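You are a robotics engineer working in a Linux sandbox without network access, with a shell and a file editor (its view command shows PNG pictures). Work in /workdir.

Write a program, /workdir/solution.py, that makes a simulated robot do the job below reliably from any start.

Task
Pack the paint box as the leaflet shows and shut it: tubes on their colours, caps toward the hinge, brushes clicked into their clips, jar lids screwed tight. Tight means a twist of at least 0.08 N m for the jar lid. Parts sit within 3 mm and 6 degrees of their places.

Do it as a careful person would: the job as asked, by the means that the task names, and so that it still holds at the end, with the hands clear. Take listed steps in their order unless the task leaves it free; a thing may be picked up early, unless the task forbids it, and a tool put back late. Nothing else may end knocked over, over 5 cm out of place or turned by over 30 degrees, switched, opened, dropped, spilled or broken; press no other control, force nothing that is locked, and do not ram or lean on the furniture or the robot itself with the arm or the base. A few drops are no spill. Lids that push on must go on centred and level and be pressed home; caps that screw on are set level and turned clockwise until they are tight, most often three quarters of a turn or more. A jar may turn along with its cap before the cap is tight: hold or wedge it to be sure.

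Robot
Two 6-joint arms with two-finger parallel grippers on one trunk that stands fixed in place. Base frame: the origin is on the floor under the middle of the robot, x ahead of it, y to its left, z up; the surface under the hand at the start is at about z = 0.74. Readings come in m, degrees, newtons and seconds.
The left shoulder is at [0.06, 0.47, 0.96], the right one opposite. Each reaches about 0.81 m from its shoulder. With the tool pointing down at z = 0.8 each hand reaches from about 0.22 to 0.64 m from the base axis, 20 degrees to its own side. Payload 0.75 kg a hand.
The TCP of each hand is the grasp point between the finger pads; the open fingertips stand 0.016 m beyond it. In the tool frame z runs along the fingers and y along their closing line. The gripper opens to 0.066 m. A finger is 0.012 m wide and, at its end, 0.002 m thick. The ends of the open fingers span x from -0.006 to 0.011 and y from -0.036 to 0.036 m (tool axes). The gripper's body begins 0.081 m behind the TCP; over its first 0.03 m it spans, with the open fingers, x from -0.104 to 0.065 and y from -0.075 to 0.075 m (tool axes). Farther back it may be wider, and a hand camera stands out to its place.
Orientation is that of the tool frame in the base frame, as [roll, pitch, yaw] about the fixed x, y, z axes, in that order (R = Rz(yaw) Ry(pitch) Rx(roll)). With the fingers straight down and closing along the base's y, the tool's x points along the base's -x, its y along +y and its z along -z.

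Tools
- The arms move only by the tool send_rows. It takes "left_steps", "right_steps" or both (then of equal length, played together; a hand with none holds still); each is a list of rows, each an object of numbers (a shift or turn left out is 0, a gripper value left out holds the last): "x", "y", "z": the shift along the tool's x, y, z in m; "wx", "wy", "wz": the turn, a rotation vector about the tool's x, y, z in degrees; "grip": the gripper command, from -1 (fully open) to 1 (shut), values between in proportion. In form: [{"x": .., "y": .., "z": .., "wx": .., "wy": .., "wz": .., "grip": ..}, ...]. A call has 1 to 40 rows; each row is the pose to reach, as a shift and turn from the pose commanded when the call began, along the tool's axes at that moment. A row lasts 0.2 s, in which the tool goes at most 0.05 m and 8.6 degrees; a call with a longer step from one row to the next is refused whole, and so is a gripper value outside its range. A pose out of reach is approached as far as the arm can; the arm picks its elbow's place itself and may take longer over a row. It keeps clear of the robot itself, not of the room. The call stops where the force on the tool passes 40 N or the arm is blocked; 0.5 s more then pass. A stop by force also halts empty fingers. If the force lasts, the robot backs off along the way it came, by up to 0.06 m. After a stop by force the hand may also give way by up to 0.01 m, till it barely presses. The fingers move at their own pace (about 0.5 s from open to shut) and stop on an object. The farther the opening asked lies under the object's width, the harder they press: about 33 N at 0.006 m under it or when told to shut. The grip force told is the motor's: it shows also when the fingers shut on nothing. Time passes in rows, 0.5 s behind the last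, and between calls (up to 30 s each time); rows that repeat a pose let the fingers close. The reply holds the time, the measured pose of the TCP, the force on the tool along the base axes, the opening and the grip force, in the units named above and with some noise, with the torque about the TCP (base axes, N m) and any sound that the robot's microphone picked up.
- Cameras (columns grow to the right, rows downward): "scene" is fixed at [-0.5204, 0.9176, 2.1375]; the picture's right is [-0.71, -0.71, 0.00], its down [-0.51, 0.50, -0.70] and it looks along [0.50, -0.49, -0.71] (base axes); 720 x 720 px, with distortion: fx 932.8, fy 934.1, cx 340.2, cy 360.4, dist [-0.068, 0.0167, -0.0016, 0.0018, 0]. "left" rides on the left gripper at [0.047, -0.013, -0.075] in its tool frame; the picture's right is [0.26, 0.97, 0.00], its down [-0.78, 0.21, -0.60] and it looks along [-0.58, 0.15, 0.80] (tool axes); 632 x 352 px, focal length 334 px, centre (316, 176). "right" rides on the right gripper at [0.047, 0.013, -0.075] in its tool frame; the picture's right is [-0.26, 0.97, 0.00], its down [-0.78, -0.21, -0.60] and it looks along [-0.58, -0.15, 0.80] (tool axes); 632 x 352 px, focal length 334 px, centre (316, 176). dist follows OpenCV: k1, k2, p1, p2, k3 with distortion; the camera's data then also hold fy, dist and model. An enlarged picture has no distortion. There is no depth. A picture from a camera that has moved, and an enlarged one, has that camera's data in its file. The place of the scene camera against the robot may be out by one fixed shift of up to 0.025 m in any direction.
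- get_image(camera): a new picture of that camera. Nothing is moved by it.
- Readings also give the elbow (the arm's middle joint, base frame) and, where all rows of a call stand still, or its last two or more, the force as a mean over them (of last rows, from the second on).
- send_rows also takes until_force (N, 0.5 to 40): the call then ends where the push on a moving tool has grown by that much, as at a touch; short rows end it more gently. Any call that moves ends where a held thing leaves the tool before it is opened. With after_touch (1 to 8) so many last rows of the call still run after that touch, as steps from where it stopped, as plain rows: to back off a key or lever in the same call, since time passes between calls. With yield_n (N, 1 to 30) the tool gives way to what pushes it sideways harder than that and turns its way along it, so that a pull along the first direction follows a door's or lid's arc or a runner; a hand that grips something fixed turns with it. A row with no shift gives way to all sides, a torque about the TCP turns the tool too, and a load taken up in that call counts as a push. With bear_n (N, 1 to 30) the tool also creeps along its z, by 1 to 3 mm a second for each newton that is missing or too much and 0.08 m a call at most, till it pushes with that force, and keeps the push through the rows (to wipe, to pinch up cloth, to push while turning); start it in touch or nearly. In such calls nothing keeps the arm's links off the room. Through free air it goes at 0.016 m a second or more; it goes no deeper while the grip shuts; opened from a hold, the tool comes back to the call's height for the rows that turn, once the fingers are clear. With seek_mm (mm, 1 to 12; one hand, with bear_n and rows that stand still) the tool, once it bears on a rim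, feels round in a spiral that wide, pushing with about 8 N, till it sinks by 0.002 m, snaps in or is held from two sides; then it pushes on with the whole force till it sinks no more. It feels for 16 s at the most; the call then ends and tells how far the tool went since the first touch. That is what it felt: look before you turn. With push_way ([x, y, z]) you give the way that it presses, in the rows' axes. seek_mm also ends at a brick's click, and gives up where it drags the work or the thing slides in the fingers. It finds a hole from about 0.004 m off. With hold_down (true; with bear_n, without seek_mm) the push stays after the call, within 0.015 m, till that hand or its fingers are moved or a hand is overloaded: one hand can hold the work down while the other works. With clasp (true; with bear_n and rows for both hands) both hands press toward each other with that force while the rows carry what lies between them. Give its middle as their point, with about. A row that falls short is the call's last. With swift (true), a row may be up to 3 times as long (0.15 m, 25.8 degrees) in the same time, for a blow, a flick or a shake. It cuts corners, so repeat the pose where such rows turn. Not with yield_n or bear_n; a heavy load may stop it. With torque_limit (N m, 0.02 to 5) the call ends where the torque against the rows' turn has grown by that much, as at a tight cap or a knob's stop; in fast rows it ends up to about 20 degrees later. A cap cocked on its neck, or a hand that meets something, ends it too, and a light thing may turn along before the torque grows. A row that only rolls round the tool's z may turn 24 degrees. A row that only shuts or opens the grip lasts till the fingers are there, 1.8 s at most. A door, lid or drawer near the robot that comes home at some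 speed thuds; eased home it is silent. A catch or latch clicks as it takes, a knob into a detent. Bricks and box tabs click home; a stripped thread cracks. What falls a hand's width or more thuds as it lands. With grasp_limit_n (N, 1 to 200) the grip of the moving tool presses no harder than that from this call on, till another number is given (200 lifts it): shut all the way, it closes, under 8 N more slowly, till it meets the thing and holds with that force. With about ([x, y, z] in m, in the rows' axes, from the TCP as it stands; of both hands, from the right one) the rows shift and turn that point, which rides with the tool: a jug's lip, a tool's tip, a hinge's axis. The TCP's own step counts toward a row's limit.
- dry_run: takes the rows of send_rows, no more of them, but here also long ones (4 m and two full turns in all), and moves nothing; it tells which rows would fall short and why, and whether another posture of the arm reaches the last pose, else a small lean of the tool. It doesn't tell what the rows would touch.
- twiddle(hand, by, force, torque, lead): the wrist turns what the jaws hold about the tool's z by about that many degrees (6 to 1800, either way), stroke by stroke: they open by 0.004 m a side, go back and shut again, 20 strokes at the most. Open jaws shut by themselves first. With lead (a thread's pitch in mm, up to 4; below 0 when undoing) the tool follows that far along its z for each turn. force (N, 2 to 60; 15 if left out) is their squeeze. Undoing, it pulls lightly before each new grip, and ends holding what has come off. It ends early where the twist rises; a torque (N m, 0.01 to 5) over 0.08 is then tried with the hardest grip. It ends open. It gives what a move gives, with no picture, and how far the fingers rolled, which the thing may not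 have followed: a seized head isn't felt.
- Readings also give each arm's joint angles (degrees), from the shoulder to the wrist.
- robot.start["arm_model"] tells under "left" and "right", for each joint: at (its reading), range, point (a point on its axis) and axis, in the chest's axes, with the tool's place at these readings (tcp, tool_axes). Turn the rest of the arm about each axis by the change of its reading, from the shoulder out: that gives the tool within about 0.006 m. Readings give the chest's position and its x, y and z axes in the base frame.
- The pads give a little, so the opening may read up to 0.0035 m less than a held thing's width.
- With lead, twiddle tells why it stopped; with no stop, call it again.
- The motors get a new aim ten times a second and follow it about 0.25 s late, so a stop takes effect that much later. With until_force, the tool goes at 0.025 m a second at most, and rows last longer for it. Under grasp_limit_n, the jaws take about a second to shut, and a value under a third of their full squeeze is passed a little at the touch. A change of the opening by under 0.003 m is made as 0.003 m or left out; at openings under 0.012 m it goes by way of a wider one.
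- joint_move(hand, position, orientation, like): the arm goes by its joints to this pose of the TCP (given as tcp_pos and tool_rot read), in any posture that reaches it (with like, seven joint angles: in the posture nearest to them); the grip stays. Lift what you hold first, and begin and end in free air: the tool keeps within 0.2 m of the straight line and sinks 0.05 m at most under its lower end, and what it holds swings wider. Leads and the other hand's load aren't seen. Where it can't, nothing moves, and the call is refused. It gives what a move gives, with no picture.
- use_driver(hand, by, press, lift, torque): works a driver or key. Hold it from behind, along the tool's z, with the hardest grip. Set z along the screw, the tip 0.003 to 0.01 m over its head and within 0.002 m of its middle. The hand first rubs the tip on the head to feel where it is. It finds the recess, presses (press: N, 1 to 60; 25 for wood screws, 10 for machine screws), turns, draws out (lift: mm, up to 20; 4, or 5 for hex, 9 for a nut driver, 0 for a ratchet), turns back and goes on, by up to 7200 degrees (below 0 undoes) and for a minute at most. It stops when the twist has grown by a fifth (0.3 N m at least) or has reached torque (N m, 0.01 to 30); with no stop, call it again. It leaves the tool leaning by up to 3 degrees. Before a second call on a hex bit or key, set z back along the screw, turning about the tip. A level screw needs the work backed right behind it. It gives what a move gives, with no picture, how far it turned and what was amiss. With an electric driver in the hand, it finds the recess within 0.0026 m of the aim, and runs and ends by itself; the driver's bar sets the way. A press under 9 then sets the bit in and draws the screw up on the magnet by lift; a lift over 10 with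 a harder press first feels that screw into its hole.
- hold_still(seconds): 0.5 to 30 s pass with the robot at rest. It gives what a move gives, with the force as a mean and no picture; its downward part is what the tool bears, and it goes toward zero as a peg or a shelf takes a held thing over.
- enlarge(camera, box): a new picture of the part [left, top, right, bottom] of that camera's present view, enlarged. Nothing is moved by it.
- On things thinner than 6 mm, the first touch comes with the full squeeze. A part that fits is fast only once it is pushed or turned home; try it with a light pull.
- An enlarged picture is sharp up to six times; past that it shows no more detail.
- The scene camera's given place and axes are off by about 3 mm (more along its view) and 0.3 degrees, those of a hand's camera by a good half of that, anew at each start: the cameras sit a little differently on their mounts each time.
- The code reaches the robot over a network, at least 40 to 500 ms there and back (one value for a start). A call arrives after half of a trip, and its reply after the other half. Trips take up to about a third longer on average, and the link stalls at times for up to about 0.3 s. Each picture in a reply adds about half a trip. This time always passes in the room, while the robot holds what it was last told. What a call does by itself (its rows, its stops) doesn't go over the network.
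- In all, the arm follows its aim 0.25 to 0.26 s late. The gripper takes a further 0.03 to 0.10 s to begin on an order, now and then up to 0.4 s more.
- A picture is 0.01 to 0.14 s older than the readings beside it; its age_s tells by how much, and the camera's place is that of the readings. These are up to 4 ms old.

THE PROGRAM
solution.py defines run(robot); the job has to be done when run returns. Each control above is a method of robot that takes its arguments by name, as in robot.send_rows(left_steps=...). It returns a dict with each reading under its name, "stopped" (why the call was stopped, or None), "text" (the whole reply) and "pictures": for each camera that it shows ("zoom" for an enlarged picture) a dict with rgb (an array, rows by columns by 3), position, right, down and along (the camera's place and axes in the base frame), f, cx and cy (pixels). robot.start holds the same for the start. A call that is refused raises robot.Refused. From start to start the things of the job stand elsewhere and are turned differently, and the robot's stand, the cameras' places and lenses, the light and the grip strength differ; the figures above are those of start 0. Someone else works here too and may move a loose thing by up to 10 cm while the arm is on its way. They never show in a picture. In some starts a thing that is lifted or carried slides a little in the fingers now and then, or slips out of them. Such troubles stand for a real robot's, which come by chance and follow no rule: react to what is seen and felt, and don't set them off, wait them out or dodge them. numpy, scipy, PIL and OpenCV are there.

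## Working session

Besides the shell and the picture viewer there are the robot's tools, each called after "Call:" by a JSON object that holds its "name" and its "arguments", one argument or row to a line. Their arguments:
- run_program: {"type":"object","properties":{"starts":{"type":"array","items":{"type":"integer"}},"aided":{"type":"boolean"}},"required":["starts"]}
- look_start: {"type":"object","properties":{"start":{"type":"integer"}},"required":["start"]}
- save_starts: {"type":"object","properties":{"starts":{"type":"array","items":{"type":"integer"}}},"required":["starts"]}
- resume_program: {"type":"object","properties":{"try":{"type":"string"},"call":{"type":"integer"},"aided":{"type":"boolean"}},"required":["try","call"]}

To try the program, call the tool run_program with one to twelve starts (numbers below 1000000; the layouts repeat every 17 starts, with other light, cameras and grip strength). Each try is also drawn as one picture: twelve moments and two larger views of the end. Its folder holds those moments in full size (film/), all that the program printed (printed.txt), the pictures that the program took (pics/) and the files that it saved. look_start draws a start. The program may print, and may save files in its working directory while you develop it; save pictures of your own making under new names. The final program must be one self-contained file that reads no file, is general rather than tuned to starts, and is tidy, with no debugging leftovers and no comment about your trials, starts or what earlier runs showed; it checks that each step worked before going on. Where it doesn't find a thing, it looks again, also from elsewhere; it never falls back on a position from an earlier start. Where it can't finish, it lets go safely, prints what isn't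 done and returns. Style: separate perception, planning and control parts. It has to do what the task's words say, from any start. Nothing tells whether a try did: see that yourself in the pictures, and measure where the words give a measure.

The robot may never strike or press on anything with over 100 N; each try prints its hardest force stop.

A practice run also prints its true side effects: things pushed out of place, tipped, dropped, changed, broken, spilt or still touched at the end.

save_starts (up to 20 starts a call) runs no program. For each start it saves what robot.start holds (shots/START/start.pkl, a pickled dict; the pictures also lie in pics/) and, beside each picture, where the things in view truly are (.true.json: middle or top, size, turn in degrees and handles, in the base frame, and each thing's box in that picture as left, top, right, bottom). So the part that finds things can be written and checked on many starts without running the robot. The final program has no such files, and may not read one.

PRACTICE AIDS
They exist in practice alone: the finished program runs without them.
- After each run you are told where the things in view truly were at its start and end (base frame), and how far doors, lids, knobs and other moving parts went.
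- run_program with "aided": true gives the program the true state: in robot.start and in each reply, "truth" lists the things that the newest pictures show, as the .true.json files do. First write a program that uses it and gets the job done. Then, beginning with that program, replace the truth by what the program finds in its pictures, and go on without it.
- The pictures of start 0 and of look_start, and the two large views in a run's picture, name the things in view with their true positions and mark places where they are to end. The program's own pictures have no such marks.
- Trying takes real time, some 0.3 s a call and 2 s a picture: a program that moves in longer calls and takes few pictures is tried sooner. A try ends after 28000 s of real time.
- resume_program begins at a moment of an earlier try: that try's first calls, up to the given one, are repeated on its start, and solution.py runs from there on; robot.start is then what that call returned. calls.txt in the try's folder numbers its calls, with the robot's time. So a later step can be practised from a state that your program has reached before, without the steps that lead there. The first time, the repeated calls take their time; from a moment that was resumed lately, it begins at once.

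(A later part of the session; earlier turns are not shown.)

```bash
cd /workdir && cat src/30*.py src/40*.py
```

```text
class Calibration:
    """How the arms truly lie against their readings, learnt from pictures of the box, and the box's place.

    For each arm the state holds joint offsets, a shift of its base and an offset of its tool.
    """
    ARM = {"left": slice(0, 15), "right": slice(15, 30)}
    BOX = slice(30, 33)

    def __init__(self):
        self.state = np.zeros(33)
        self.spread = np.diag(np.square(([1.5] * 6 + [1, 1, 2] + [0.7] * 3 + [0.25] * 3) * 2 + [30, 30, 5]))
        self.mount = dict(MOUNT)

    @property
    def box(self):
        x, y, yaw = self.state[self.BOX]
        return level_pose(x, y, TABLE, yaw)

    def tool(self, side, joints, state=None):
        """The true pose of the tool at these read joints."""
        errors = (self.state if state is None else state)[self.ARM[side]]
        return shifted(tool_at(side, joints + errors[:6]), errors[6:9]) @ motion(errors[9:])

    def joints(self, side, tool):
        """The read joints at which the tool truly has this pose."""
        errors = self.state[self.ARM[side]]
        joints = joints_at(side, shifted(tool @ inverse(motion(errors[9:])), -errors[6:9]))
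        return joints - errors[:6]

    def put_box(self, frame, shift, angle):
        self.state[self.BOX] = *frame[:2, 3], yaw_of(frame)
        self.spread[self.BOX] = self.spread[:, self.BOX] = 0
        self.loosen_box(shift, angle)

    def loosen_box(self, shift, angle):
        self.spread[self.BOX, self.BOX] += np.diag(np.square([shift, shift, angle]))

    def rates(self, side, joints):
        """The box's pose in the tool frame, and how it changes with the state."""
        def seen(state):
            x, y, yaw = state[self.BOX]
            return inverse(self.tool(side, joints, state)) @ level_pose(x, y, TABLE, yaw)
        now, rates = seen(self.state), np.zeros((6, 33))
        for k in np.r_[self.ARM[side], self.BOX]:
            rates[:, k] = six_of(inverse(now) @ seen(self.state + 0.01 * np.eye(33)[k])) / 0.01
        return now, rates

    def noise(self, side, rates):
        at_tool = rates[:, self.ARM[side]][:, 9:]
        return at_tool @ spread_of([0.35] * 3 + [0.1] * 3) @ at_tool.T

    def box_spread(self, side, joints):
        """The covariance, in the box's axes, of where that hand will see the box."""
        _, rates = self.rates(side, joints)
        return rates @ self.spread @ rates.T + self.noise(side, rates)

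    def learn(self, side, joints, fit):
        """Takes in a sight of the box, unless it is at odds with what is known."""
        seen, before = inverse(self.tool(side, joints)) @ fit.pose, self.state
        for _ in range(3):
            expected, rates = self.rates(side, joints)
            surprise = six_of(inverse(expected) @ seen) + rates @ (self.state - before)
            weight = np.linalg.inv(rates @ self.spread @ rates.T + self.noise(side, rates) + 2 * fit.spread)
            gain = self.spread @ rates.T @ weight
            self.state = before + gain @ surprise
        if surprise @ weight @ surprise > 30:
            self.state = before
            return False
        self.spread = self.spread - gain @ rates @ self.spread
        self.spread = (self.spread + self.spread.T) / 2
        return True


class World:
    """What is known of the table and the things on it."""

    def __init__(self):
        self.calibration = Calibration()
        self.box, self.rest = new_thing("box"), new_thing("rest")
        self.cover = COVER_OPEN
        self.tubes = [new_thing("tube", colour) for colour in TUBE_COLOURS]
        self.brushes = [new_thing("brush", colour) for colour in BRUSH_RADIUS]
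        self.tin = new_thing("tin")
        self.jars = [new_thing("jar"), new_thing("jar")]
        self.lids = [new_thing("lid"), new_thing("lid")]
        self.parts = self.tubes + self.brushes + [self.tin] + self.jars + self.lids
        for tube, x in zip(self.tubes, SLOT_X):
            tube.seat = pose((x, -51.0, 17.5))
        for brush, y in zip(self.brushes, CLIP_Y):
            brush.seat = pose((-27, y, 21 + BRUSH_RADIUS[brush.colour]))
        for part, (x, y, _) in zip(self.jars + [self.tin], POCKETS):
            part.seat = pose((x, y, FLOOR + part.height))
        for lid, (x, y, _) in zip(self.lids, POCKETS):
            lid.seat = pose((x, y, 45.0))
        self.clear = np.zeros(CELLS.shape[:2], bool)
        self.clutter = ~self.clear
        self.unseen = on_table(CELLS).astype(float)

    def put_box(self, frame):
        self.box.pose = frame
        for part in self.parts:
            if part.in_box is not None:
                part.pose = frame @ part.in_box

    def put(self, thing, frame, doubt=math.inf):
        """Notes a thing's pose (None: it is lost or held). What lies in the box moves with it from then on."""
        thing.pose, thing.doubt, thing.in_box = frame, doubt, None
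        if frame is not None and (np.abs(apply(inverse(self.box.pose), frame[:3, 3])[:2]) < BOX_HALF).all():
            thing.in_box = inverse(self.box.pose) @ frame
        elif doubt < 15:
            self.mark_clear(footprint_distance(thing.shape, frame, CELLS) < 24)

    def mark_clear(self, cells):
        """Clutter is what has never been seen to be bare table or to lie by a known thing."""
        self.clear |= cells
        self.clutter = ndimage.binary_opening(~self.clear & (CELLS[..., 0] > TABLE_AREA[0][0] + 10), np.ones((7, 7)))

    def put_rest(self):
        """The rest lies under the brushes, with the middle one over its middle."""
        frames = np.array([brush.pose for brush in self.brushes if brush.doubt < 15])
        if len(frames) == 3 and all(norm(frames[:, :3, 3] - frames[:, :3, 3].mean(0)) < 45):
            self.put(self.rest, level_pose(*frames[:, :2, 3].mean(0), TABLE, yaw_of(frames.sum(0))), 5)

    def on_rest(self, frame):
        return (np.abs(apply(inverse(self.rest.pose), frame[:3, 3])[:2]) < (45, 52)).all()

    def with_box_at(self, frame):
        """A copy of the world in which the box stands elsewhere, and nothing lies there before it."""
        other = copy.copy(self)
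        other.box, other.rest, *other.parts = map(copy.copy, [self.box, self.rest] + self.parts)
        other.put_box(frame)
        for part in other.known(other.rest):
            if part.in_box is None and footprint_distance(BOX, frame, part.pose[:2, 3]) < 25:
                part.pose = None
        return other

    def known(self, *skipped):
        return [thing for thing in [self.rest] + self.parts if thing.pose is not None and thing not in skipped]

    def bodies(self, *skipped):
        """The shape and pose of all that is known."""
        bodies = [(thing.shape, thing.pose) for thing in self.known(*skipped)]
        if self.box.pose is not None:
            bodies.append((COVER, self.box.pose @ cover_at(self.cover)))
            if self.box not in skipped:
                bodies.append((BOX, self.box.pose))
        return bodies


class Eyes:
    """Takes pictures and keeps the world up to date from them."""

    def __init__(self, link, world):
        self.link, self.world, self.calibration = link, world, world.calibration
        self.masks, self.scene_shift = {}, None

    def robot_balls(self, side):
        joints = self.link.joints(side)
        elbow = arm_frames(side, joints)[0]
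        upper = np.r_[np.linspace(SHOULDER[side], elbow, 8), np.linspace(SHOULDER[side] - 200 * Z, SHOULDER[side], 5)]
        return np.r_[arm_balls(side, joints, hand_balls(self.link.opening(side))), np.c_[upper, np.full(13, 50.0)]]

    def calibrate_mount(self, side):
        picture = self.link.picture(side)
        mount, agreement = fit_mount(picture, side, self.link.opening(side))
        self.calibration.mount[side] = mount if agreement > 0.5 else MOUNT[side]
        self.masks[side] = View(picture, self.calibration.mount[side])
        self.masks[side].hide_fingers(np.eye(4), WIDE)
        return agreement > 0.8

    def hand_view(self, side):
        tool = self.calibration.tool(side, self.link.joints(side))
        view = View(self.link.picture(side), tool @ self.calibration.mount[side])
        view.side, view.tool = side, tool
        view.hide_fingers(tool, self.link.opening(side))
        view.hide_balls(self.robot_balls(SIDES[side == "left"]))
        view.balance(self.world.bodies())
        return view

    def scene_view(self, middle, radius):
        """An enlarged picture, from the fixed camera, of the table round a place."""
        whole = self.link.start["pictures"]["scene"]
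        overview = View(whole, camera_of(whole))
        ring = np.array([(radius * math.cos(a), radius * math.sin(a), z) for a in np.arange(8) * np.pi / 4 for z in (0, 150)])
        pixels = overview.project(ring + (*middle[:2], TABLE))
        size = min(np.ptp(pixels, axis=0).max(), overview.size.min())
        corner = np.clip((pixels.min(0) + pixels.max(0) - size) / 2, 0, overview.size - size)
        picture = self.link.enlarged("scene", np.r_[corner, corner + size])
        view = View(picture, shifted(camera_of(picture), 0 if self.scene_shift is None else self.scene_shift))
        for side in SIDES:
            view.hide_balls(self.robot_balls(side))
        view.balance(self.world.bodies())
        return view

    def spot_box(self):
        """The box's pose as the fixed camera has it, sought ever farther from where it was; None if it isn't seen."""
        world = self.world
        shape = OPEN_BOX if world.cover else SHUT_BOX
        searches = [(level_pose(470, 0, TABLE, 0), 430, (270, 270, 180))]
        if world.box.pose is not None:
            searches[:0] = [(world.box.pose, 300, (0, 0, 0)), (world.box.pose, 300, (125, 125, 40))]
        view = None
        for frame, radius, reach in searches:
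            if view is None or radius > 300:
                view = self.scene_view(frame[:3, 3], radius)
            if any(reach):
                model = dataclasses.replace(world.box, shape=shape)
                _, frame = match_colours(view, model, frame, reach, finer=1.5)
                _, frame = match_colours(view, model, frame, (19, 19, 13), finer=0.5)
            contents = [(part.shape, frame @ part.in_box) for part in world.parts if part.in_box is not None]
            fit = fit_edges(view, shape, frame, spread_of((15, 15, 1, 0.4, 0.4, 5)), contents, (12, 12, 5))
            if fit.support > 0.7 and fit.count > 60:
                return level_pose(*fit.pose[:2, 3], TABLE, yaw_of(fit.pose))
        return None

    def find_box(self):
        """Checks the box's place with the fixed camera, and tells whether it has been moved."""
        frame = self.spot_box()
        if frame is None:
            raise Trouble("the box is not to be seen")
        far, angle = (math.inf, 0) if self.world.box.pose is None else gap(self.world.box.pose, frame)
        moved = far > 5 or angle > 1.5
        if moved:
            self.calibration.put_box(frame, *((18, 1.5) if self.scene_shift is None else (3, 0.7)))
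            self.world.put_box(self.calibration.box)
            self.world.mark_clear(footprint_distance(OPEN_BOX, frame, CELLS) < 20)
        return moved

    def calibrate_scene(self):
        """Shifts the fixed camera so that it has the box where the hands have it."""
        frame = self.spot_box()
        if frame is not None and gap(frame, self.world.box.pose)[0] < (50 if self.scene_shift is None else 8):
            self.scene_shift = self.world.box.pose[:3, 3] - frame[:3, 3] + (0 if self.scene_shift is None else self.scene_shift)

    def see_box(self, view):
        """Whether the box is found in a hand's view; then view.box is its pose as this view has it."""
        world, calibration, joints = self.world, self.calibration, self.link.joints(view.side)
        spread, guess = calibration.box_spread(view.side, joints), calibration.box
        reach = 3 * np.sqrt(np.diag(spread))[[0, 1, 5]]
        if max(reach[:2]) > 12 or reach[2] > 5:
            others = [(part.shape, part.pose) for part in world.known() if part.in_box is None]
            _, guess = match_colours(view, world.box, guess, reach, others)
            _, guess = match_colours(view, world.box, guess, (12.1, 12.1, 8.1), others, 1 / 3)
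        fit = fit_edges(view, BOX, guess, 3 * spread + spread_of((1.5, 1.5, 0.5, 0.15, 0.15, 0.4)),
                        world.bodies(world.box), np.clip(reach, (2.5, 2.5, 1), (9, 9, 4)))
        if fit.support < 0.66 or fit.count < 50:
            return False
        if not calibration.learn(view.side, joints, fit):
            calibration.loosen_box(10, 3)
            if not calibration.learn(view.side, joints, fit):
                return False
        world.put_box(calibration.box)
        tool = calibration.tool(view.side, joints)
        view.box = tool @ inverse(view.tool) @ fit.pose
        view.tool, view.camera = tool, tool @ calibration.mount[view.side]
        return True

    def rate(self, view, thing, guess, spread, slack):
        """How well edges and colours agree on the thing near the guess (0 if they don't), and its pose."""
        others = self.world.bodies(thing)
        fit = fit_edges(view, thing.shape, guess, spread, others, slack)
        (score,), (share,) = colour_scores(view, thing, fit.pose, np.zeros((1, 3)), others)
        good = fit.count >= 14 and share > 0.3 and fit.support > 0.6 and score > 0.25
        return (fit.support + score + 0.25 * min(share - 0.8, 0)) * good, fit.pose

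    def confirm(self, view, thing, guess, spread, slack, least=1.15):
        """The thing's pose near the guess, either way round, or None."""
        rating, frame = self.rate(view, thing, guess, spread, slack)
        if thing.period == 360 and 0 < rating < 1.6:
            rating, frame = max((rating, frame), self.rate(view, thing, frame @ HALF_TURN, spread, slack), key=first_of)
        return frame if rating > least else None

    def share_shown(self, view, thing, frame):
        return colour_scores(view, thing, frame, np.zeros((1, 3)), self.world.bodies(thing))[1][0]

    def doubt_in(self, view, thing, frame):
        """How far off a pose found in this view may be; a thing that is partly hidden may be misread."""
        far = norm(frame[:3, 3] - view.eye)
        hidden = max(0.0, 0.85 - self.share_shown(view, thing, frame))
        return (12.0 if view.side is None else 1.0 + far / 80) + hidden * (far > 220) * 90

    def see(self, view, thing):
        """Whether the thing is found at or near its known pose, which is then brought up to date."""
        guess = thing.pose
        if angle_between(guess[:3, 2], Z) < 6:
            guess = level_pose(*guess[:3, 3], yaw_of(guess))
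        spread = spread_of((8, 8, 2, 0.7, 0.7, 8 if thing.period > 1 else 0.1))
        slack = (5, 5, 5 * (thing.period > 1))
        frame = self.confirm(view, thing, guess, spread, slack) if thing.doubt < 8 else None
        if frame is None:
            reach = 14 + 1.5 * min(thing.doubt, 30)
            _, guess = match_colours(view, thing, guess, (reach, reach, 16), self.world.bodies(thing))
            frame = self.confirm(view, thing, guess, spread, slack)
        if frame is not None:
            self.world.put(thing, frame, self.doubt_in(view, thing, frame))
        return frame is not None

    def seek(self, view, thing):
        """Whether the thing is found anywhere on the table in this view."""
        world = self.world
        cells = on_table(CELLS) | on_table(CELLS - (40, 0)) | on_table(CELLS + (15, 0))
        cells &= footprint_distance(BOX, world.box.pose, CELLS) > 0
        rivals = [other for other in world.known(thing) if "brush" not in (other.kind, thing.kind)]
        for other in rivals:
            cells &= footprint_distance(other.shape, other.pose, CELLS) > 0
        if view.side is not None:
            cells &= norm(at_level(CELLS, TABLE) - view.eye) < 620
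        spread = spread_of((8, 8, 1.5, 0.5, 0.5, 8 if thing.period > 1 else 0.1))
        found = search(view, thing, cells, TABLE + thing.height + REST_HEIGHT * (thing.kind == "brush"), world.bodies(thing))
        for score, guess in found:
            if thing.kind == "brush" and world.rest.pose is not None and not world.on_rest(guess):
                sight = guess[:3, 3] - view.eye
                guess = shifted(guess, -sight * REST_HEIGHT / sight[2])
            frame = self.confirm(view, thing, guess, spread, (4, 4, 5 * (thing.period > 1)), 1.3) if score > 0.33 else None
            if frame is not None and all(footprint_distance(o.shape, o.pose, frame[:2, 3]) > 4 for o in rivals):
                self.world.put(thing, frame, self.doubt_in(view, thing, frame))
                return True
        return False

    def see_bare_table(self, view):
        points = at_level(CELLS, TABLE)
        rows, columns = view.index(view.project(points))
        shown = (view.free[rows, columns] > 0) & (norm(points - view.eye) < 750)
        bare = shown & (view.likeness()[COLOUR["table"], rows, columns] > 0.4)
        self.world.mark_clear(bare | (footprint_distance(OPEN_BOX, self.world.box.pose, CELLS) < 50))
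        self.world.unseen[ndimage.binary_erosion(shown, iterations=6) & (norm(points - view.eye) < 520)] *= 0.3
        self.world.unseen[ndimage.binary_erosion(bare, iterations=2)] = 0

    def take_stock(self, view):
        """Looks for everything in a view from high up."""
        self.see_box(view)
        for thing in self.world.parts:
            if thing.pose is None:
                self.seek(view, thing)
            elif thing.in_box is None and self.doubt_in(view, thing, thing.pose) < min(thing.doubt, 12):
                if not self.see(view, thing) and thing.doubt > 8:
                    self.world.put(thing, None)
                    self.seek(view, thing)
        if self.world.rest.pose is None:
            self.world.put_rest()
        self.see_bare_table(view)

    def see_held(self, view, thing, held):
        """The pose of a held thing in the tool frame, starting from the one expected; None if it doesn't show."""
        guess, others = view.tool @ held, self.world.bodies(thing)
        axes, slack = held[:3, :3].T, np.abs(held[:3, :3].T @ (7, 0, 0)) * (1, 1, 0)
        if thing.period == 1:
            slack = (4, 4, 0)
        fits = [fit_edges(view, thing.shape, guess, spread_of(sigmas, axes), others, shifts)
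                for sigmas, shifts in (((1.5, 0.5, 1.0, 0.7, 1.5, 1.0), None), ((5, 0.7, 3, 1.5, 6, 2), slack))]
        fit = fits[fits[1].support > fits[0].support + 0.06]
        return inverse(view.tool) @ fit.pose if fit.support > 0.55 and fit.count >= 12 else None


def camera_of(picture):
    axes = Rotation.from_matrix(np.c_[picture["right"], picture["down"], picture["along"]]).as_matrix()
    return pose(1000 * np.array(picture["position"]), axes)

# ======================================================================================
# Planning
# ======================================================================================

TALL = 240.0


class Solids:
    """Blocks that the arm has to keep clear of."""

    def __init__(self):
        self.axes, self.middles, self.halves = np.zeros((0, 3, 3)), np.zeros((0, 3)), np.zeros((0, 3))

    def add(self, frame, bounds):
        bounds = np.asarray(bounds, float).reshape(-1, 2, 3)
        self.axes = np.r_[self.axes, np.tile(frame[:3, :3], (len(bounds), 1, 1))]
        self.middles = np.r_[self.middles, apply(frame, bounds.mean(1))]
        self.halves = np.r_[self.halves, (bounds[:, 1] - bounds[:, 0]) / 2]
        return self

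    def distances(self, points, which):
        beyond = np.abs((points[None] - self.middles[which, None]) @ self.axes[which]) - self.halves[which, None]
        return norm(np.maximum(beyond, 0)) + np.minimum(beyond.max(2), 0)

    def clearance(self, balls, enough=30.0):
        """The least distance from the balls to any block, up to what is enough."""
        probes = balls[::9]
        reach = (norm(balls[:, None, :3] - probes[:, :3]) + balls[:, 3:]).min(1).max() if len(self.axes) > 12 else 1e9
        near = self.distances(probes[:, :3], slice(None)).min(1) < reach + enough
        return float((self.distances(balls[:, :3], near) - balls[:, 3]).min(initial=enough))


def solids_of(world, *skipped, detailed=False):
    """The table, the robot's stand, the known things, and tall blocks wherever the table isn't known to be bare."""
    solids = Solids().add(np.eye(4), [((-500, -1200, 0), (1500, 1200, TABLE)), ((-500, -700, 0), (165, 700, TABLE + 40))])
    for shape, frame in world.bodies(*skipped):
        whole = (shape.bounds[:, 0].min(0), shape.bounds[:, 1].max(0))
        solids.add(frame, shape.bounds[:len(BOX_SOLID)] if detailed or shape is COVER else whole)
    tiles = world.clutter[:160].reshape(32, 5, 72, 5).mean((1, 3)) > 0.3
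    for row, filled in enumerate(tiles):
        for first, last in np.flatnonzero(np.diff(np.r_[0, filled, 0])).reshape(-1, 2):
            low, high = CELLS[5 * row, 5 * first] - 2, CELLS[5 * row + 4, 5 * last - 1] + 2
            solids.add(np.eye(4), ((*low, TABLE), (*high, TABLE + TALL)))
    return solids


def with_load(hand, thing, held):
    """The hand's balls together with points all over the thing that it holds."""
    points = grid(*(np.linspace(-half, half, max(2, int(half / 7))) for half in thing.shape.half))
    return np.r_[hand, np.c_[apply(held, points), np.zeros(len(points))]]


def joint_cost(start, end):
    return norm((end - start) * (1, 1, 1, 0.3, 0.3, 0.12))


def route(side, start, end, hand, solids):
    """Joint waypoints from start to end that keep clear of the solids, raised or drawn back as needed."""
    def room(joints):
        return solids.clearance(arm_balls(side, joints, hand))

    def aside(joints, up, back):
        tool = tool_at(side, joints)
        return joints_at(side, shifted(tool, Z * up + back * unit((SHOULDER[side] - tool[:3, 3]) * (1, 1, 0))))

    ends = [(tool_at(side, joints)[:3, 3], room(joints)) for joints in (start, end)]
    verdicts = {}

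    def passable(first, second):
        key = first.tobytes() + second.tobytes()
        if key not in verdicts:
            count = max(1, math.ceil(np.abs((second - first) / (1.6, 1.6, 1.6, 4, 4, 8)).max()))
            order = sorted(range(1, count + 1), key=lambda k: -(k & -k))
            verdicts[key] = all(room(joints) >= margin(joints) for joints in (first + (second - first) * k / count for k in order))
        return verdicts[key]

    def margin(joints):
        place = tool_at(side, joints)[:3, 3]
        return min(22.0, *(min(0.75 * left, left - 1) + 0.15 * norm(place - spot) for spot, left in ends))

    moves = list(itertools.product((0, 40, 90, 150, 220, 290), (0, 60, 130, 210, 300)))
    leaving, coming = ([joints] + [q for q in (aside(joints, *move) for move in moves[1:])
                                   if joint_room(q) > -2 and np.abs(q - joints).max() < 100] for joints in (start, end))
    ways = sorted(((start, a, b, end) for a in leaving for b in coming),
                  key=lambda way: sum(map(joint_cost, way, way[1:])))
    for way in ways:
        if all(passable(way[k], way[k + 1]) for k in (0, 2, 1)):
            return list(way[1:])
    raise Trouble("the arm has no free way")


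def viewpoint(side, mask, points, distance, now, world, solids, used=()):
    """A tool pose from which a hand's camera sees the points well, with its merit; (None, -inf) if there is none."""
    middle, hand = points.mean(0), hand_balls(WIDE)
    view, mount = copy.copy(mask), mask.camera
    sight = unit(np.array([0.0, -0.25, 1.0]))
    aim = pose(rotation=turn(unit(np.cross(sight, Z)) * angle_between(sight, Z)))
    home = math.degrees(math.atan2(*(SHOULDER[side] - middle)[1::-1]))
    slants = [(0, 0)] + [(tilt, home + off) for tilt in (15, 30, 45) for off in (-100, -50, 0, 50, 100)]
    cover, options = [(COVER, world.box.pose @ cover_at(world.cover))], []
    for (tilt, heading), roll, far in itertools.product(slants, range(0, 360, 30), (distance, 0.85 * distance)):
        axes = turn(Z * heading) @ turn(Y * tilt) @ turn(Z * roll) @ DOWN
        view.camera = pose(middle - axes[:, 2] * far, axes) @ aim
        tool = view.camera @ inverse(mount)
        joints = joints_at(side, tool)
        if joint_room(joints) < 4:
            continue
        shown = view.shows(points) & (cast_into(view.eye, unit(points - view.eye), cover)[3] < 0)
        merit = shown.mean() - 0.12 * (tilt / 45) ** 2 - 0.0012 * joint_cost(now, joints)
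        merit -= sum(0.5 * math.exp(-(joint_cost(other, joints) + 0.2 * abs(other[5] - joints[5])) / 35) for other in used)
        options.append((merit, tool, joints))
    for merit, tool, joints in sorted(options, key=lambda option: -option[0]):
        if solids.clearance(arm_balls(side, joints, hand)) >= 25:
            return tool, merit
    return None, -math.inf
```

```bash
cd /workdir && cat src/45*.py
```

```text
@dataclass
class Manner:
    """How a kind of part is held: where, how deep and how hard, the play of the open fingers on taking it
    and on letting go, how high over its seat it is lined up, and the turns of the hand that will do."""
    point: tuple
    depth: float
    force: float
    play: float
    parting: float
    entry: float
    yaws: tuple
    pitches: tuple
    rolls: tuple = (0,)


def both_ways(*angles):
    return (0,) + tuple(s * angle for angle in angles for s in (1, -1))


MANNERS = {
    "tube": Manner((0, 8, 0), 3.0, 8, 17, 4, 14, (90, 270), both_ways(12, 24, 35), both_ways(8, 16, 22)),
    "brush": Manner((0, 0, 0), 2.5, 200, 17, 8, 11, (0, 180), both_ways(15, 25, 34, 42), both_ways(8, 14, 20, 27)),
    "tin": Manner((0, 0, 9.5), 3.0, 20, 16, 5, 14.5, (0, 90, 180, 270), both_ways(8, 16, 25, 35)),
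    "jar": Manner((0, 0, 0), 3.0, 20, 18, 6, 14.5, (0, 90, 180, 270), both_ways(8, 16, 25, 35)),
    "lid": Manner((0, 0, 0), 1.5, 15, 18, 10, 7.5, tuple(range(0, 360, 30)), both_ways(12, 24, 35))}
HOVER, BACK = 44.0, 70.0


@dataclass
class Grasp:
    """The tool's pose in a thing's frame, the width between the pads, the opening to come with, and a cost."""
    tool: np.ndarray
    width: float
    opening: float
    cost: float


@dataclass
class Way:
    """Which hand takes a thing how, and where it goes: to a pose in the box's frame, or to one on the table."""
    thing: Thing
    side: str
    grasp: Grasp
    goal: np.ndarray


def tool_on(point, depth, yaw, pitch=0, roll=0):
    """The tool with its fingertips so deep beyond a point."""
    return pose(point, turn(Z * yaw) @ turn(X * roll) @ turn(Y * pitch) @ DOWN) @ pose(Z * depth - PAD)


def backed(tool, distance):
    return tool @ pose(-Z * distance)


def grasps_of(thing):
    manner, grasps = MANNERS[thing.kind], []
    for yaw in manner.yaws:
        across = turn(Z * yaw)[:, 1]
        width = 2 * float(99 - thing.shape.cast(manner.point + 99 * across, -across[None])[0][0])
        for pitch, roll in itertools.product(manner.pitches, manner.rolls):
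            cost = (pitch / 20) ** 2 + (roll / 14) ** 2 + 2.0 * (thing.kind == "brush" and yaw == 180)
            tool = tool_on(manner.point, manner.depth - abs(roll) / 30, yaw, pitch, roll)
            grasps.append(Grasp(tool, width, min(WIDE, width + manner.play - abs(roll) / 4), cost))
    return grasps


def strain(side, tools, hand, solids):
    """What speaks against the arm's going through these poses; infinite if it can't."""
    joints = []
    for tool in tools:
        joints.append(joints_at(side, tool))
        if joint_room(joints[-1]) < 0.5 or np.abs(joints[-1] - joints[max(len(joints) - 2, 0)]).max() > 70:
            return math.inf
    room = min(solids.clearance(arm_balls(side, each, hand), 3.0) for each in joints)
    return math.inf if room < -0.8 else 2.0 * (3 - room) + 0.6 * max(0.0, 10 - min(map(joint_room, joints)))


def taking_strain(side, thing, frame, grasp, solids):
    tool = frame @ grasp.tool
    near_robot = max(0.0, 275 - frame[0, 3]) * (tool[0, 2] + 0.6) / 4
    return near_robot + strain(side, (backed(tool, BACK), tool, shifted(tool, Z * 55)), hand_balls(grasp.opening), solids)


def putting_strain(side, thing, frame, grasp, solids):
    tool = frame @ grasp.tool
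    hand = hand_balls(grasp.width + MANNERS[thing.kind].parting / 3)
    return strain(side, (shifted(tool, Z * HOVER), tool, backed(tool, 55)), hand, solids)


def seatings(world, thing, solids):
    """The hands and grasps with which a thing can be put into its seat, as ways with their costs."""
    seats = [thing.seat @ level_pose(0, 0, 0, yaw) for yaw in np.arange(0, 360, max(thing.period, 45))]
    for side, grasp in itertools.product(SIDES, grasps_of(thing)):
        cost, seat = min(((putting_strain(side, thing, world.box.pose @ seat, grasp, solids), seat) for seat in seats), key=first_of)
        if cost < math.inf:
            yield cost + grasp.cost, Way(thing, side, grasp, seat)


def ways_to_seat(world, thing):
    """The ways to take a thing straight to its seat, the best first."""
    solids = solids_of(world, thing, detailed=True)
    ways = [(cost + taking_strain(way.side, thing, thing.pose, way.grasp, solids), way)
            for cost, way in seatings(world, thing, solids)]
    return [way for cost, way in sorted(ways, key=first_of) if cost < math.inf]


def free_poses(world, thing, sides, box_poses):
    """Poses on bare table, clear of the box at all these poses, those within easy reach of the hands first."""
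    room = ndimage.distance_transform_edt(on_table(CELLS) & ~world.clutter) * CELL
    for shape, frame in [(other.shape, other.pose) for other in world.known(thing)] + [(OPEN_BOX, b) for b in box_poses]:
        room = np.minimum(room, footprint_distance(shape, frame, CELLS))
    places = grid(np.arange(290, 680, 20), np.arange(-600, 601, 20), np.arange(0, 360, 30))
    probes = grid(*(np.linspace(-half, half, 2 + int(half / 12)) for half in thing.shape.half[:2])) @ (1, 1j)
    probes = (places[:, :2] @ (1, 1j))[:, None] + np.exp(1j * np.radians(places[:, 2:])) * probes
    cells = (np.array([probes.real, probes.imag]) - CELLS[0, 0, :, None, None]) / CELL
    room = ndimage.map_coordinates(room, cells, order=1).min(1)
    cost = 0.15 * norm(places[:, :2] - world.box.pose[:2, 3]) + 4 * np.maximum(45 - room, 0)
    cost += sum(np.abs(norm(places[:, :2] - SHOULDER[side][:2]) - 400) ** 2 / 120 for side in sides)
    best = [k for k in np.argsort(cost) if room[k] > 22]
    return [level_pose(x, y, TABLE + thing.height, yaw) for x, y, yaw in places[best[:120] + best[120:1500:7]]]


def ways_aside(world, thing, box_poses, takings=None):
    """Ways to a free spot from where the thing can go to its seat once the box is at the last of these poses."""
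    later = world.with_box_at(box_poses[-1])
    solids, solids_later = (solids_of(each, each.parts[world.parts.index(thing)], detailed=True) for each in (world, later))
    onward = [way for _, way in sorted(seatings(later, thing, solids_later), key=first_of)[:16]]
    if takings is None:
        takings = [(grasp.cost + taking_strain(side, thing, thing.pose, grasp, solids), side, grasp)
                   for side, grasp in itertools.product(SIDES, grasps_of(thing))]

    @functools.cache
    def goals(side):
        return free_poses(world, thing, (side, onward[0].side if onward else side), box_poses)

    @functools.cache
    def leads_on(side, index):
        return not onward or any(taking_strain(way.side, thing, goals(side)[index], way.grasp, solids_later) < 6
                                 for way in onward)

    for _, side, grasp in sorted((entry for entry in takings if entry[0] < math.inf), key=first_of)[:16]:
        for index, goal in enumerate(goals(side)):
            if putting_strain(side, thing, goal, grasp, solids) < 6 and leads_on(side, index):
                yield Way(thing, side, grasp, goal)
                break


# The box is worked on where both hands reach all over it, with its hinge away from the robot.
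HANDY_X, HANDY_Y, HANDY_YAW = (355.0, 370.0), (0.0, 20.0, 40.0, 60.0, 80.0, 100.0, 120.0), -90.0
SWEPT = Shape([block((-148, 148), (-132, 138), (0, 1), "wood")])


def is_handy(box):
    return (HANDY_X[0] - 14 < box[0, 3] < HANDY_X[-1] + 12 and HANDY_Y[0] - 20 < box[1, 3] < HANDY_Y[-1] + 10
            and abs(wrap(yaw_of(box) - HANDY_YAW)) < 6)


def box_path(corners):
    """Poses of the box, a small step apart, through (x, y, yaw) corners."""
    path = [corners[0]]
    for start, end in itertools.pairwise(np.array(corners)):
        count = math.ceil(max(norm((end - start)[:2]) / 35, abs(end[2] - start[2]) / 18))
        path += list(np.linspace(start, end, count + 1)[1:])
    return [level_pose(x, y, TABLE, yaw) for x, y, yaw in path]


def box_paths(world):
    """Paths that bring the box to hand and touch nothing but parts, each with its cost and the parts in its way."""
    start = (*world.box.pose[:2, 3], yaw_of(world.box.pose))
    short = wrap(HANDY_YAW - start[2])
    fixed = np.concatenate([apply(thing.pose, grid(*(np.linspace(-half, half, 7) for half in thing.shape.half[:2]), (0,)))
                            for thing in [world.rest] + world.brushes if thing.pose is not None and thing.in_box is None]
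                           + [np.full((1, 3), 1e4)])[:, :2]
    tall = np.r_[CELLS[world.clutter & ~ndimage.binary_erosion(world.clutter)][::3], grid((165,), np.arange(-400, 400, 20))]
    loose = [part for part in world.known(world.rest, *world.brushes) if part.in_box is None]
    probes = np.array([apply(part.pose, part.shape.half * np.c_[grid((-1, 1), (-1, 0, 1)), np.zeros(6)])[:, :2]
                       for part in loose]).reshape(-1, 6, 2)
    known = {}

    def room(frame):
        key = frame.round(3).tobytes()
        if key not in known:
            known[key] = np.r_[min(footprint_distance(SWEPT, frame, fixed).min(), footprint_distance(OPEN_BOX, frame, tall).min()),
                               footprint_distance(SWEPT, frame, probes).min(1)]
        return known[key]

    options = []
    pivots = [start[:2]] + list(itertools.product(range(390, 540, 35), range(-60, 190, 40)))
    for (x, y), angle in itertools.product(itertools.product(HANDY_X, HANDY_Y), {short, short - math.copysign(360, short)}):
        end = (x, y, start[2] + angle)
        ways = [[start, end]] * (abs(angle) < 100)
        ways += [[start, (*pivot, start[2]), (*pivot, end[2]), end] for pivot in pivots if abs(angle) < 230]
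        for corners in ways:
            path = box_path(corners)
            rooms = np.array([room(frame) for frame in path])
            wanted = np.minimum(20, rooms[0, 0] - 3 + 4 * np.arange(len(path)))
            if (rooms[:, 0] >= wanted).all():
                in_way = [part for part, left in zip(loose, rooms[1:, 1:].min(0) - np.minimum(rooms[0, 1:] - 2, 18)) if left < 0]
                cost = len(path) + 3 * len(in_way) + abs(y - 35) / 15 + max(0, 40 - rooms[1:, 0].min()) / 5
                options.append((cost, path, in_way))
    return sorted(options, key=first_of)


def box_grasps():
    """Holds on the box: across the two dividers of a slot, or on a wall."""
    spots = [((x, y, 14), 3.5, 90, 36, abs(x - 7) / 50 + abs(y + 16) / 50) for x in SLOT_X[1:6] for y in (-16, -65)]
    spots += [((x, y, 29), 5, 90, 8, 5) for x, y in ((-144, 0), (-144, -70), (-144, 60), (144, -20), (144, -75), (144, 50))]
    spots += [((x, -106.5, 29), 3, 0, 8, 5) for x in (-90, 0, 90)]
    return [Grasp(tool_on(point, depth, yaw + flip, pitch), width, width + 15, cost + (pitch / 20) ** 2)
            for point, depth, yaw, width, cost in spots for flip in (0, 180) for pitch in both_ways(15, 30, 42)]


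def plan_drag(world):
    """How to move the box next: a way whose goal is the part of a path that its hold is good for,
    the whole path, and the parts that lie on it."""
    solids, verdicts = {}, {}

    def holds_on(side, grasp, before, frame):
        """The hand leads the box in a turn, as the pads give way."""
        place = frame.round(2).tobytes()
        key = (side, id(grasp), before.round(2).tobytes(), place)
        if place not in solids:
            solids[place] = solids_of(world.with_box_at(frame), detailed=True)
        if key not in verdicts:
            lead = np.clip(2 * wrap(yaw_of(frame) - yaw_of(before)), -28, 28)
            tool, tips = frame @ grasp.tool, apply(frame @ grasp.tool, PAD)
            tools = (before @ grasp.tool, tool, level_pose(*tips, lead) @ pose(-tips) @ tool)
            verdicts[key] = keeps_up(side, tools, solids[place])
        return verdicts[key]

    now, holds = solids_of(world, detailed=True), []
    for side, grasp in itertools.product(SIDES, box_grasps()):
        tool = world.box.pose @ grasp.tool
        cost = grasp.cost + strain(side, (backed(tool, BACK), tool), hand_balls(grasp.opening), now) / 3
        if cost < math.inf and keeps_up(side, (tool, tool), now) and apply(tool, PAD)[0] > 275:
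            holds.append((cost, side, grasp))
    best = (math.inf, None)
    paths = box_paths(world)
    for (cost, path, in_way), (more, side, grasp) in itertools.product(paths[:8] + paths[8:200:8], sorted(holds, key=first_of)):
        count = 1
        while cost + more < best[0] and count < len(path) and holds_on(side, grasp, *path[count - 1:count + 1]):
            count += 1
        total = cost + more + 5 * (count < len(path)) + 0.6 * (len(path) - count)
        if count >= min(3, len(path)) and total < best[0]:
            best = (total, (Way(world.box, side, grasp, path[1:count]), path, in_way))
    if best[1] is None:
        raise Trouble("there is no way to bring the box to hand")
    return best[1]


def keeps_up(side, tools, solids):
    """Whether the arm can go on through these poses with room to spare above the fingers."""
    joints = np.array([joints_at(side, tool) for tool in tools])
    if min(map(joint_room, joints[1:])) < 3 or np.abs(np.diff(joints, axis=0)).max() > 60 or tools[-1][0, 3] < 275:
        return False
    upper = hand_balls(WIDE)[hand_balls(WIDE)[:, 2] < -45]
    return all(solids.clearance(arm_balls(side, each, upper), 15.0) >= 15 for each in joints[1:])


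# As the lid comes down one finger bears its side edge. Each step has the lid's angle, how far that
# fingertip reaches past the edge, the opening, and the gap between the edge and that finger.
SHUTTING = ((105, -45, 62, 18), (105, -15, 62, 18), (105, 17, 62, 18), (105, 17, 38, 7), (97, 16, 38, 0),
            (86, 16, 38, 0), (75, 16, 40, 0), (64, 16, 46, 0), (50, 16, 56, 0), (35, 16, 60, 0), (20, 16, 62, 0),
            (11, 15, 62, 0), (6.5, 12, 62, 0), (4, 7.5, 62, 0), (2.4, 3, 62, 0), (1.2, -1, 62, 0), (0.8, -7, 62, 0),
            (0.8, -45, 62, 0))


def shutting_tools(box, edge, radius, slant, flip):
    """The tool's poses for the steps that ease the lid down by its left (-1) or right (1) edge."""
    tools, along = [], box[:3, :3] @ turn(Y * edge * slant) @ -Z
    for angle, reach, opening, play in SHUTTING:
        cover = box @ cover_at(angle)
        up = unit(np.cross(along, cover[:3, 1])) * -edge
        up *= np.sign(up @ cover[:3, 2])
        tips = apply(cover, (edge * BOX_HALF[0], HINGE[1] - radius, RIM)) + up * (opening / 2 - play) + along * reach
        tools.append(pose(tips, np.c_[np.cross(flip * up, along), flip * up, along]) @ pose(-PAD))
    return tools


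def plan_shutting(world):
    """The hand and the choices for shutting_tools that suit the arm best."""
    bare, options = world.with_box_at(world.box.pose), []
    upper = hand_balls(WIDE)[hand_balls(WIDE)[:, 2] < -20]
    solids = {}
    for bare.cover, *_ in SHUTTING:
        solids[bare.cover] = solids_of(bare, detailed=True)
    for side, *choice in itertools.product(SIDES, (-1, 1), (195, 175, 150), (45, 38, 52), (1, -1)):
        joints = np.array([joints_at(side, tool) for tool in shutting_tools(world.box.pose, *choice)])
        range_left = min(map(joint_room, joints))
        if range_left > 0 and np.abs(np.diff(joints, axis=0)).max() < 60:
            room = min(solids[step[0]].clearance(arm_balls(side, each, upper), 8.0) for step, each in zip(SHUTTING, joints))
            options.append((min(range_left, 10) + 2 * room + choice[1] / 10 - abs(choice[2] - 45) / 4, side, choice))
    if not options:
        raise Trouble("no hand can bring the lid down")
    return max(options, key=first_of)[1:]
```

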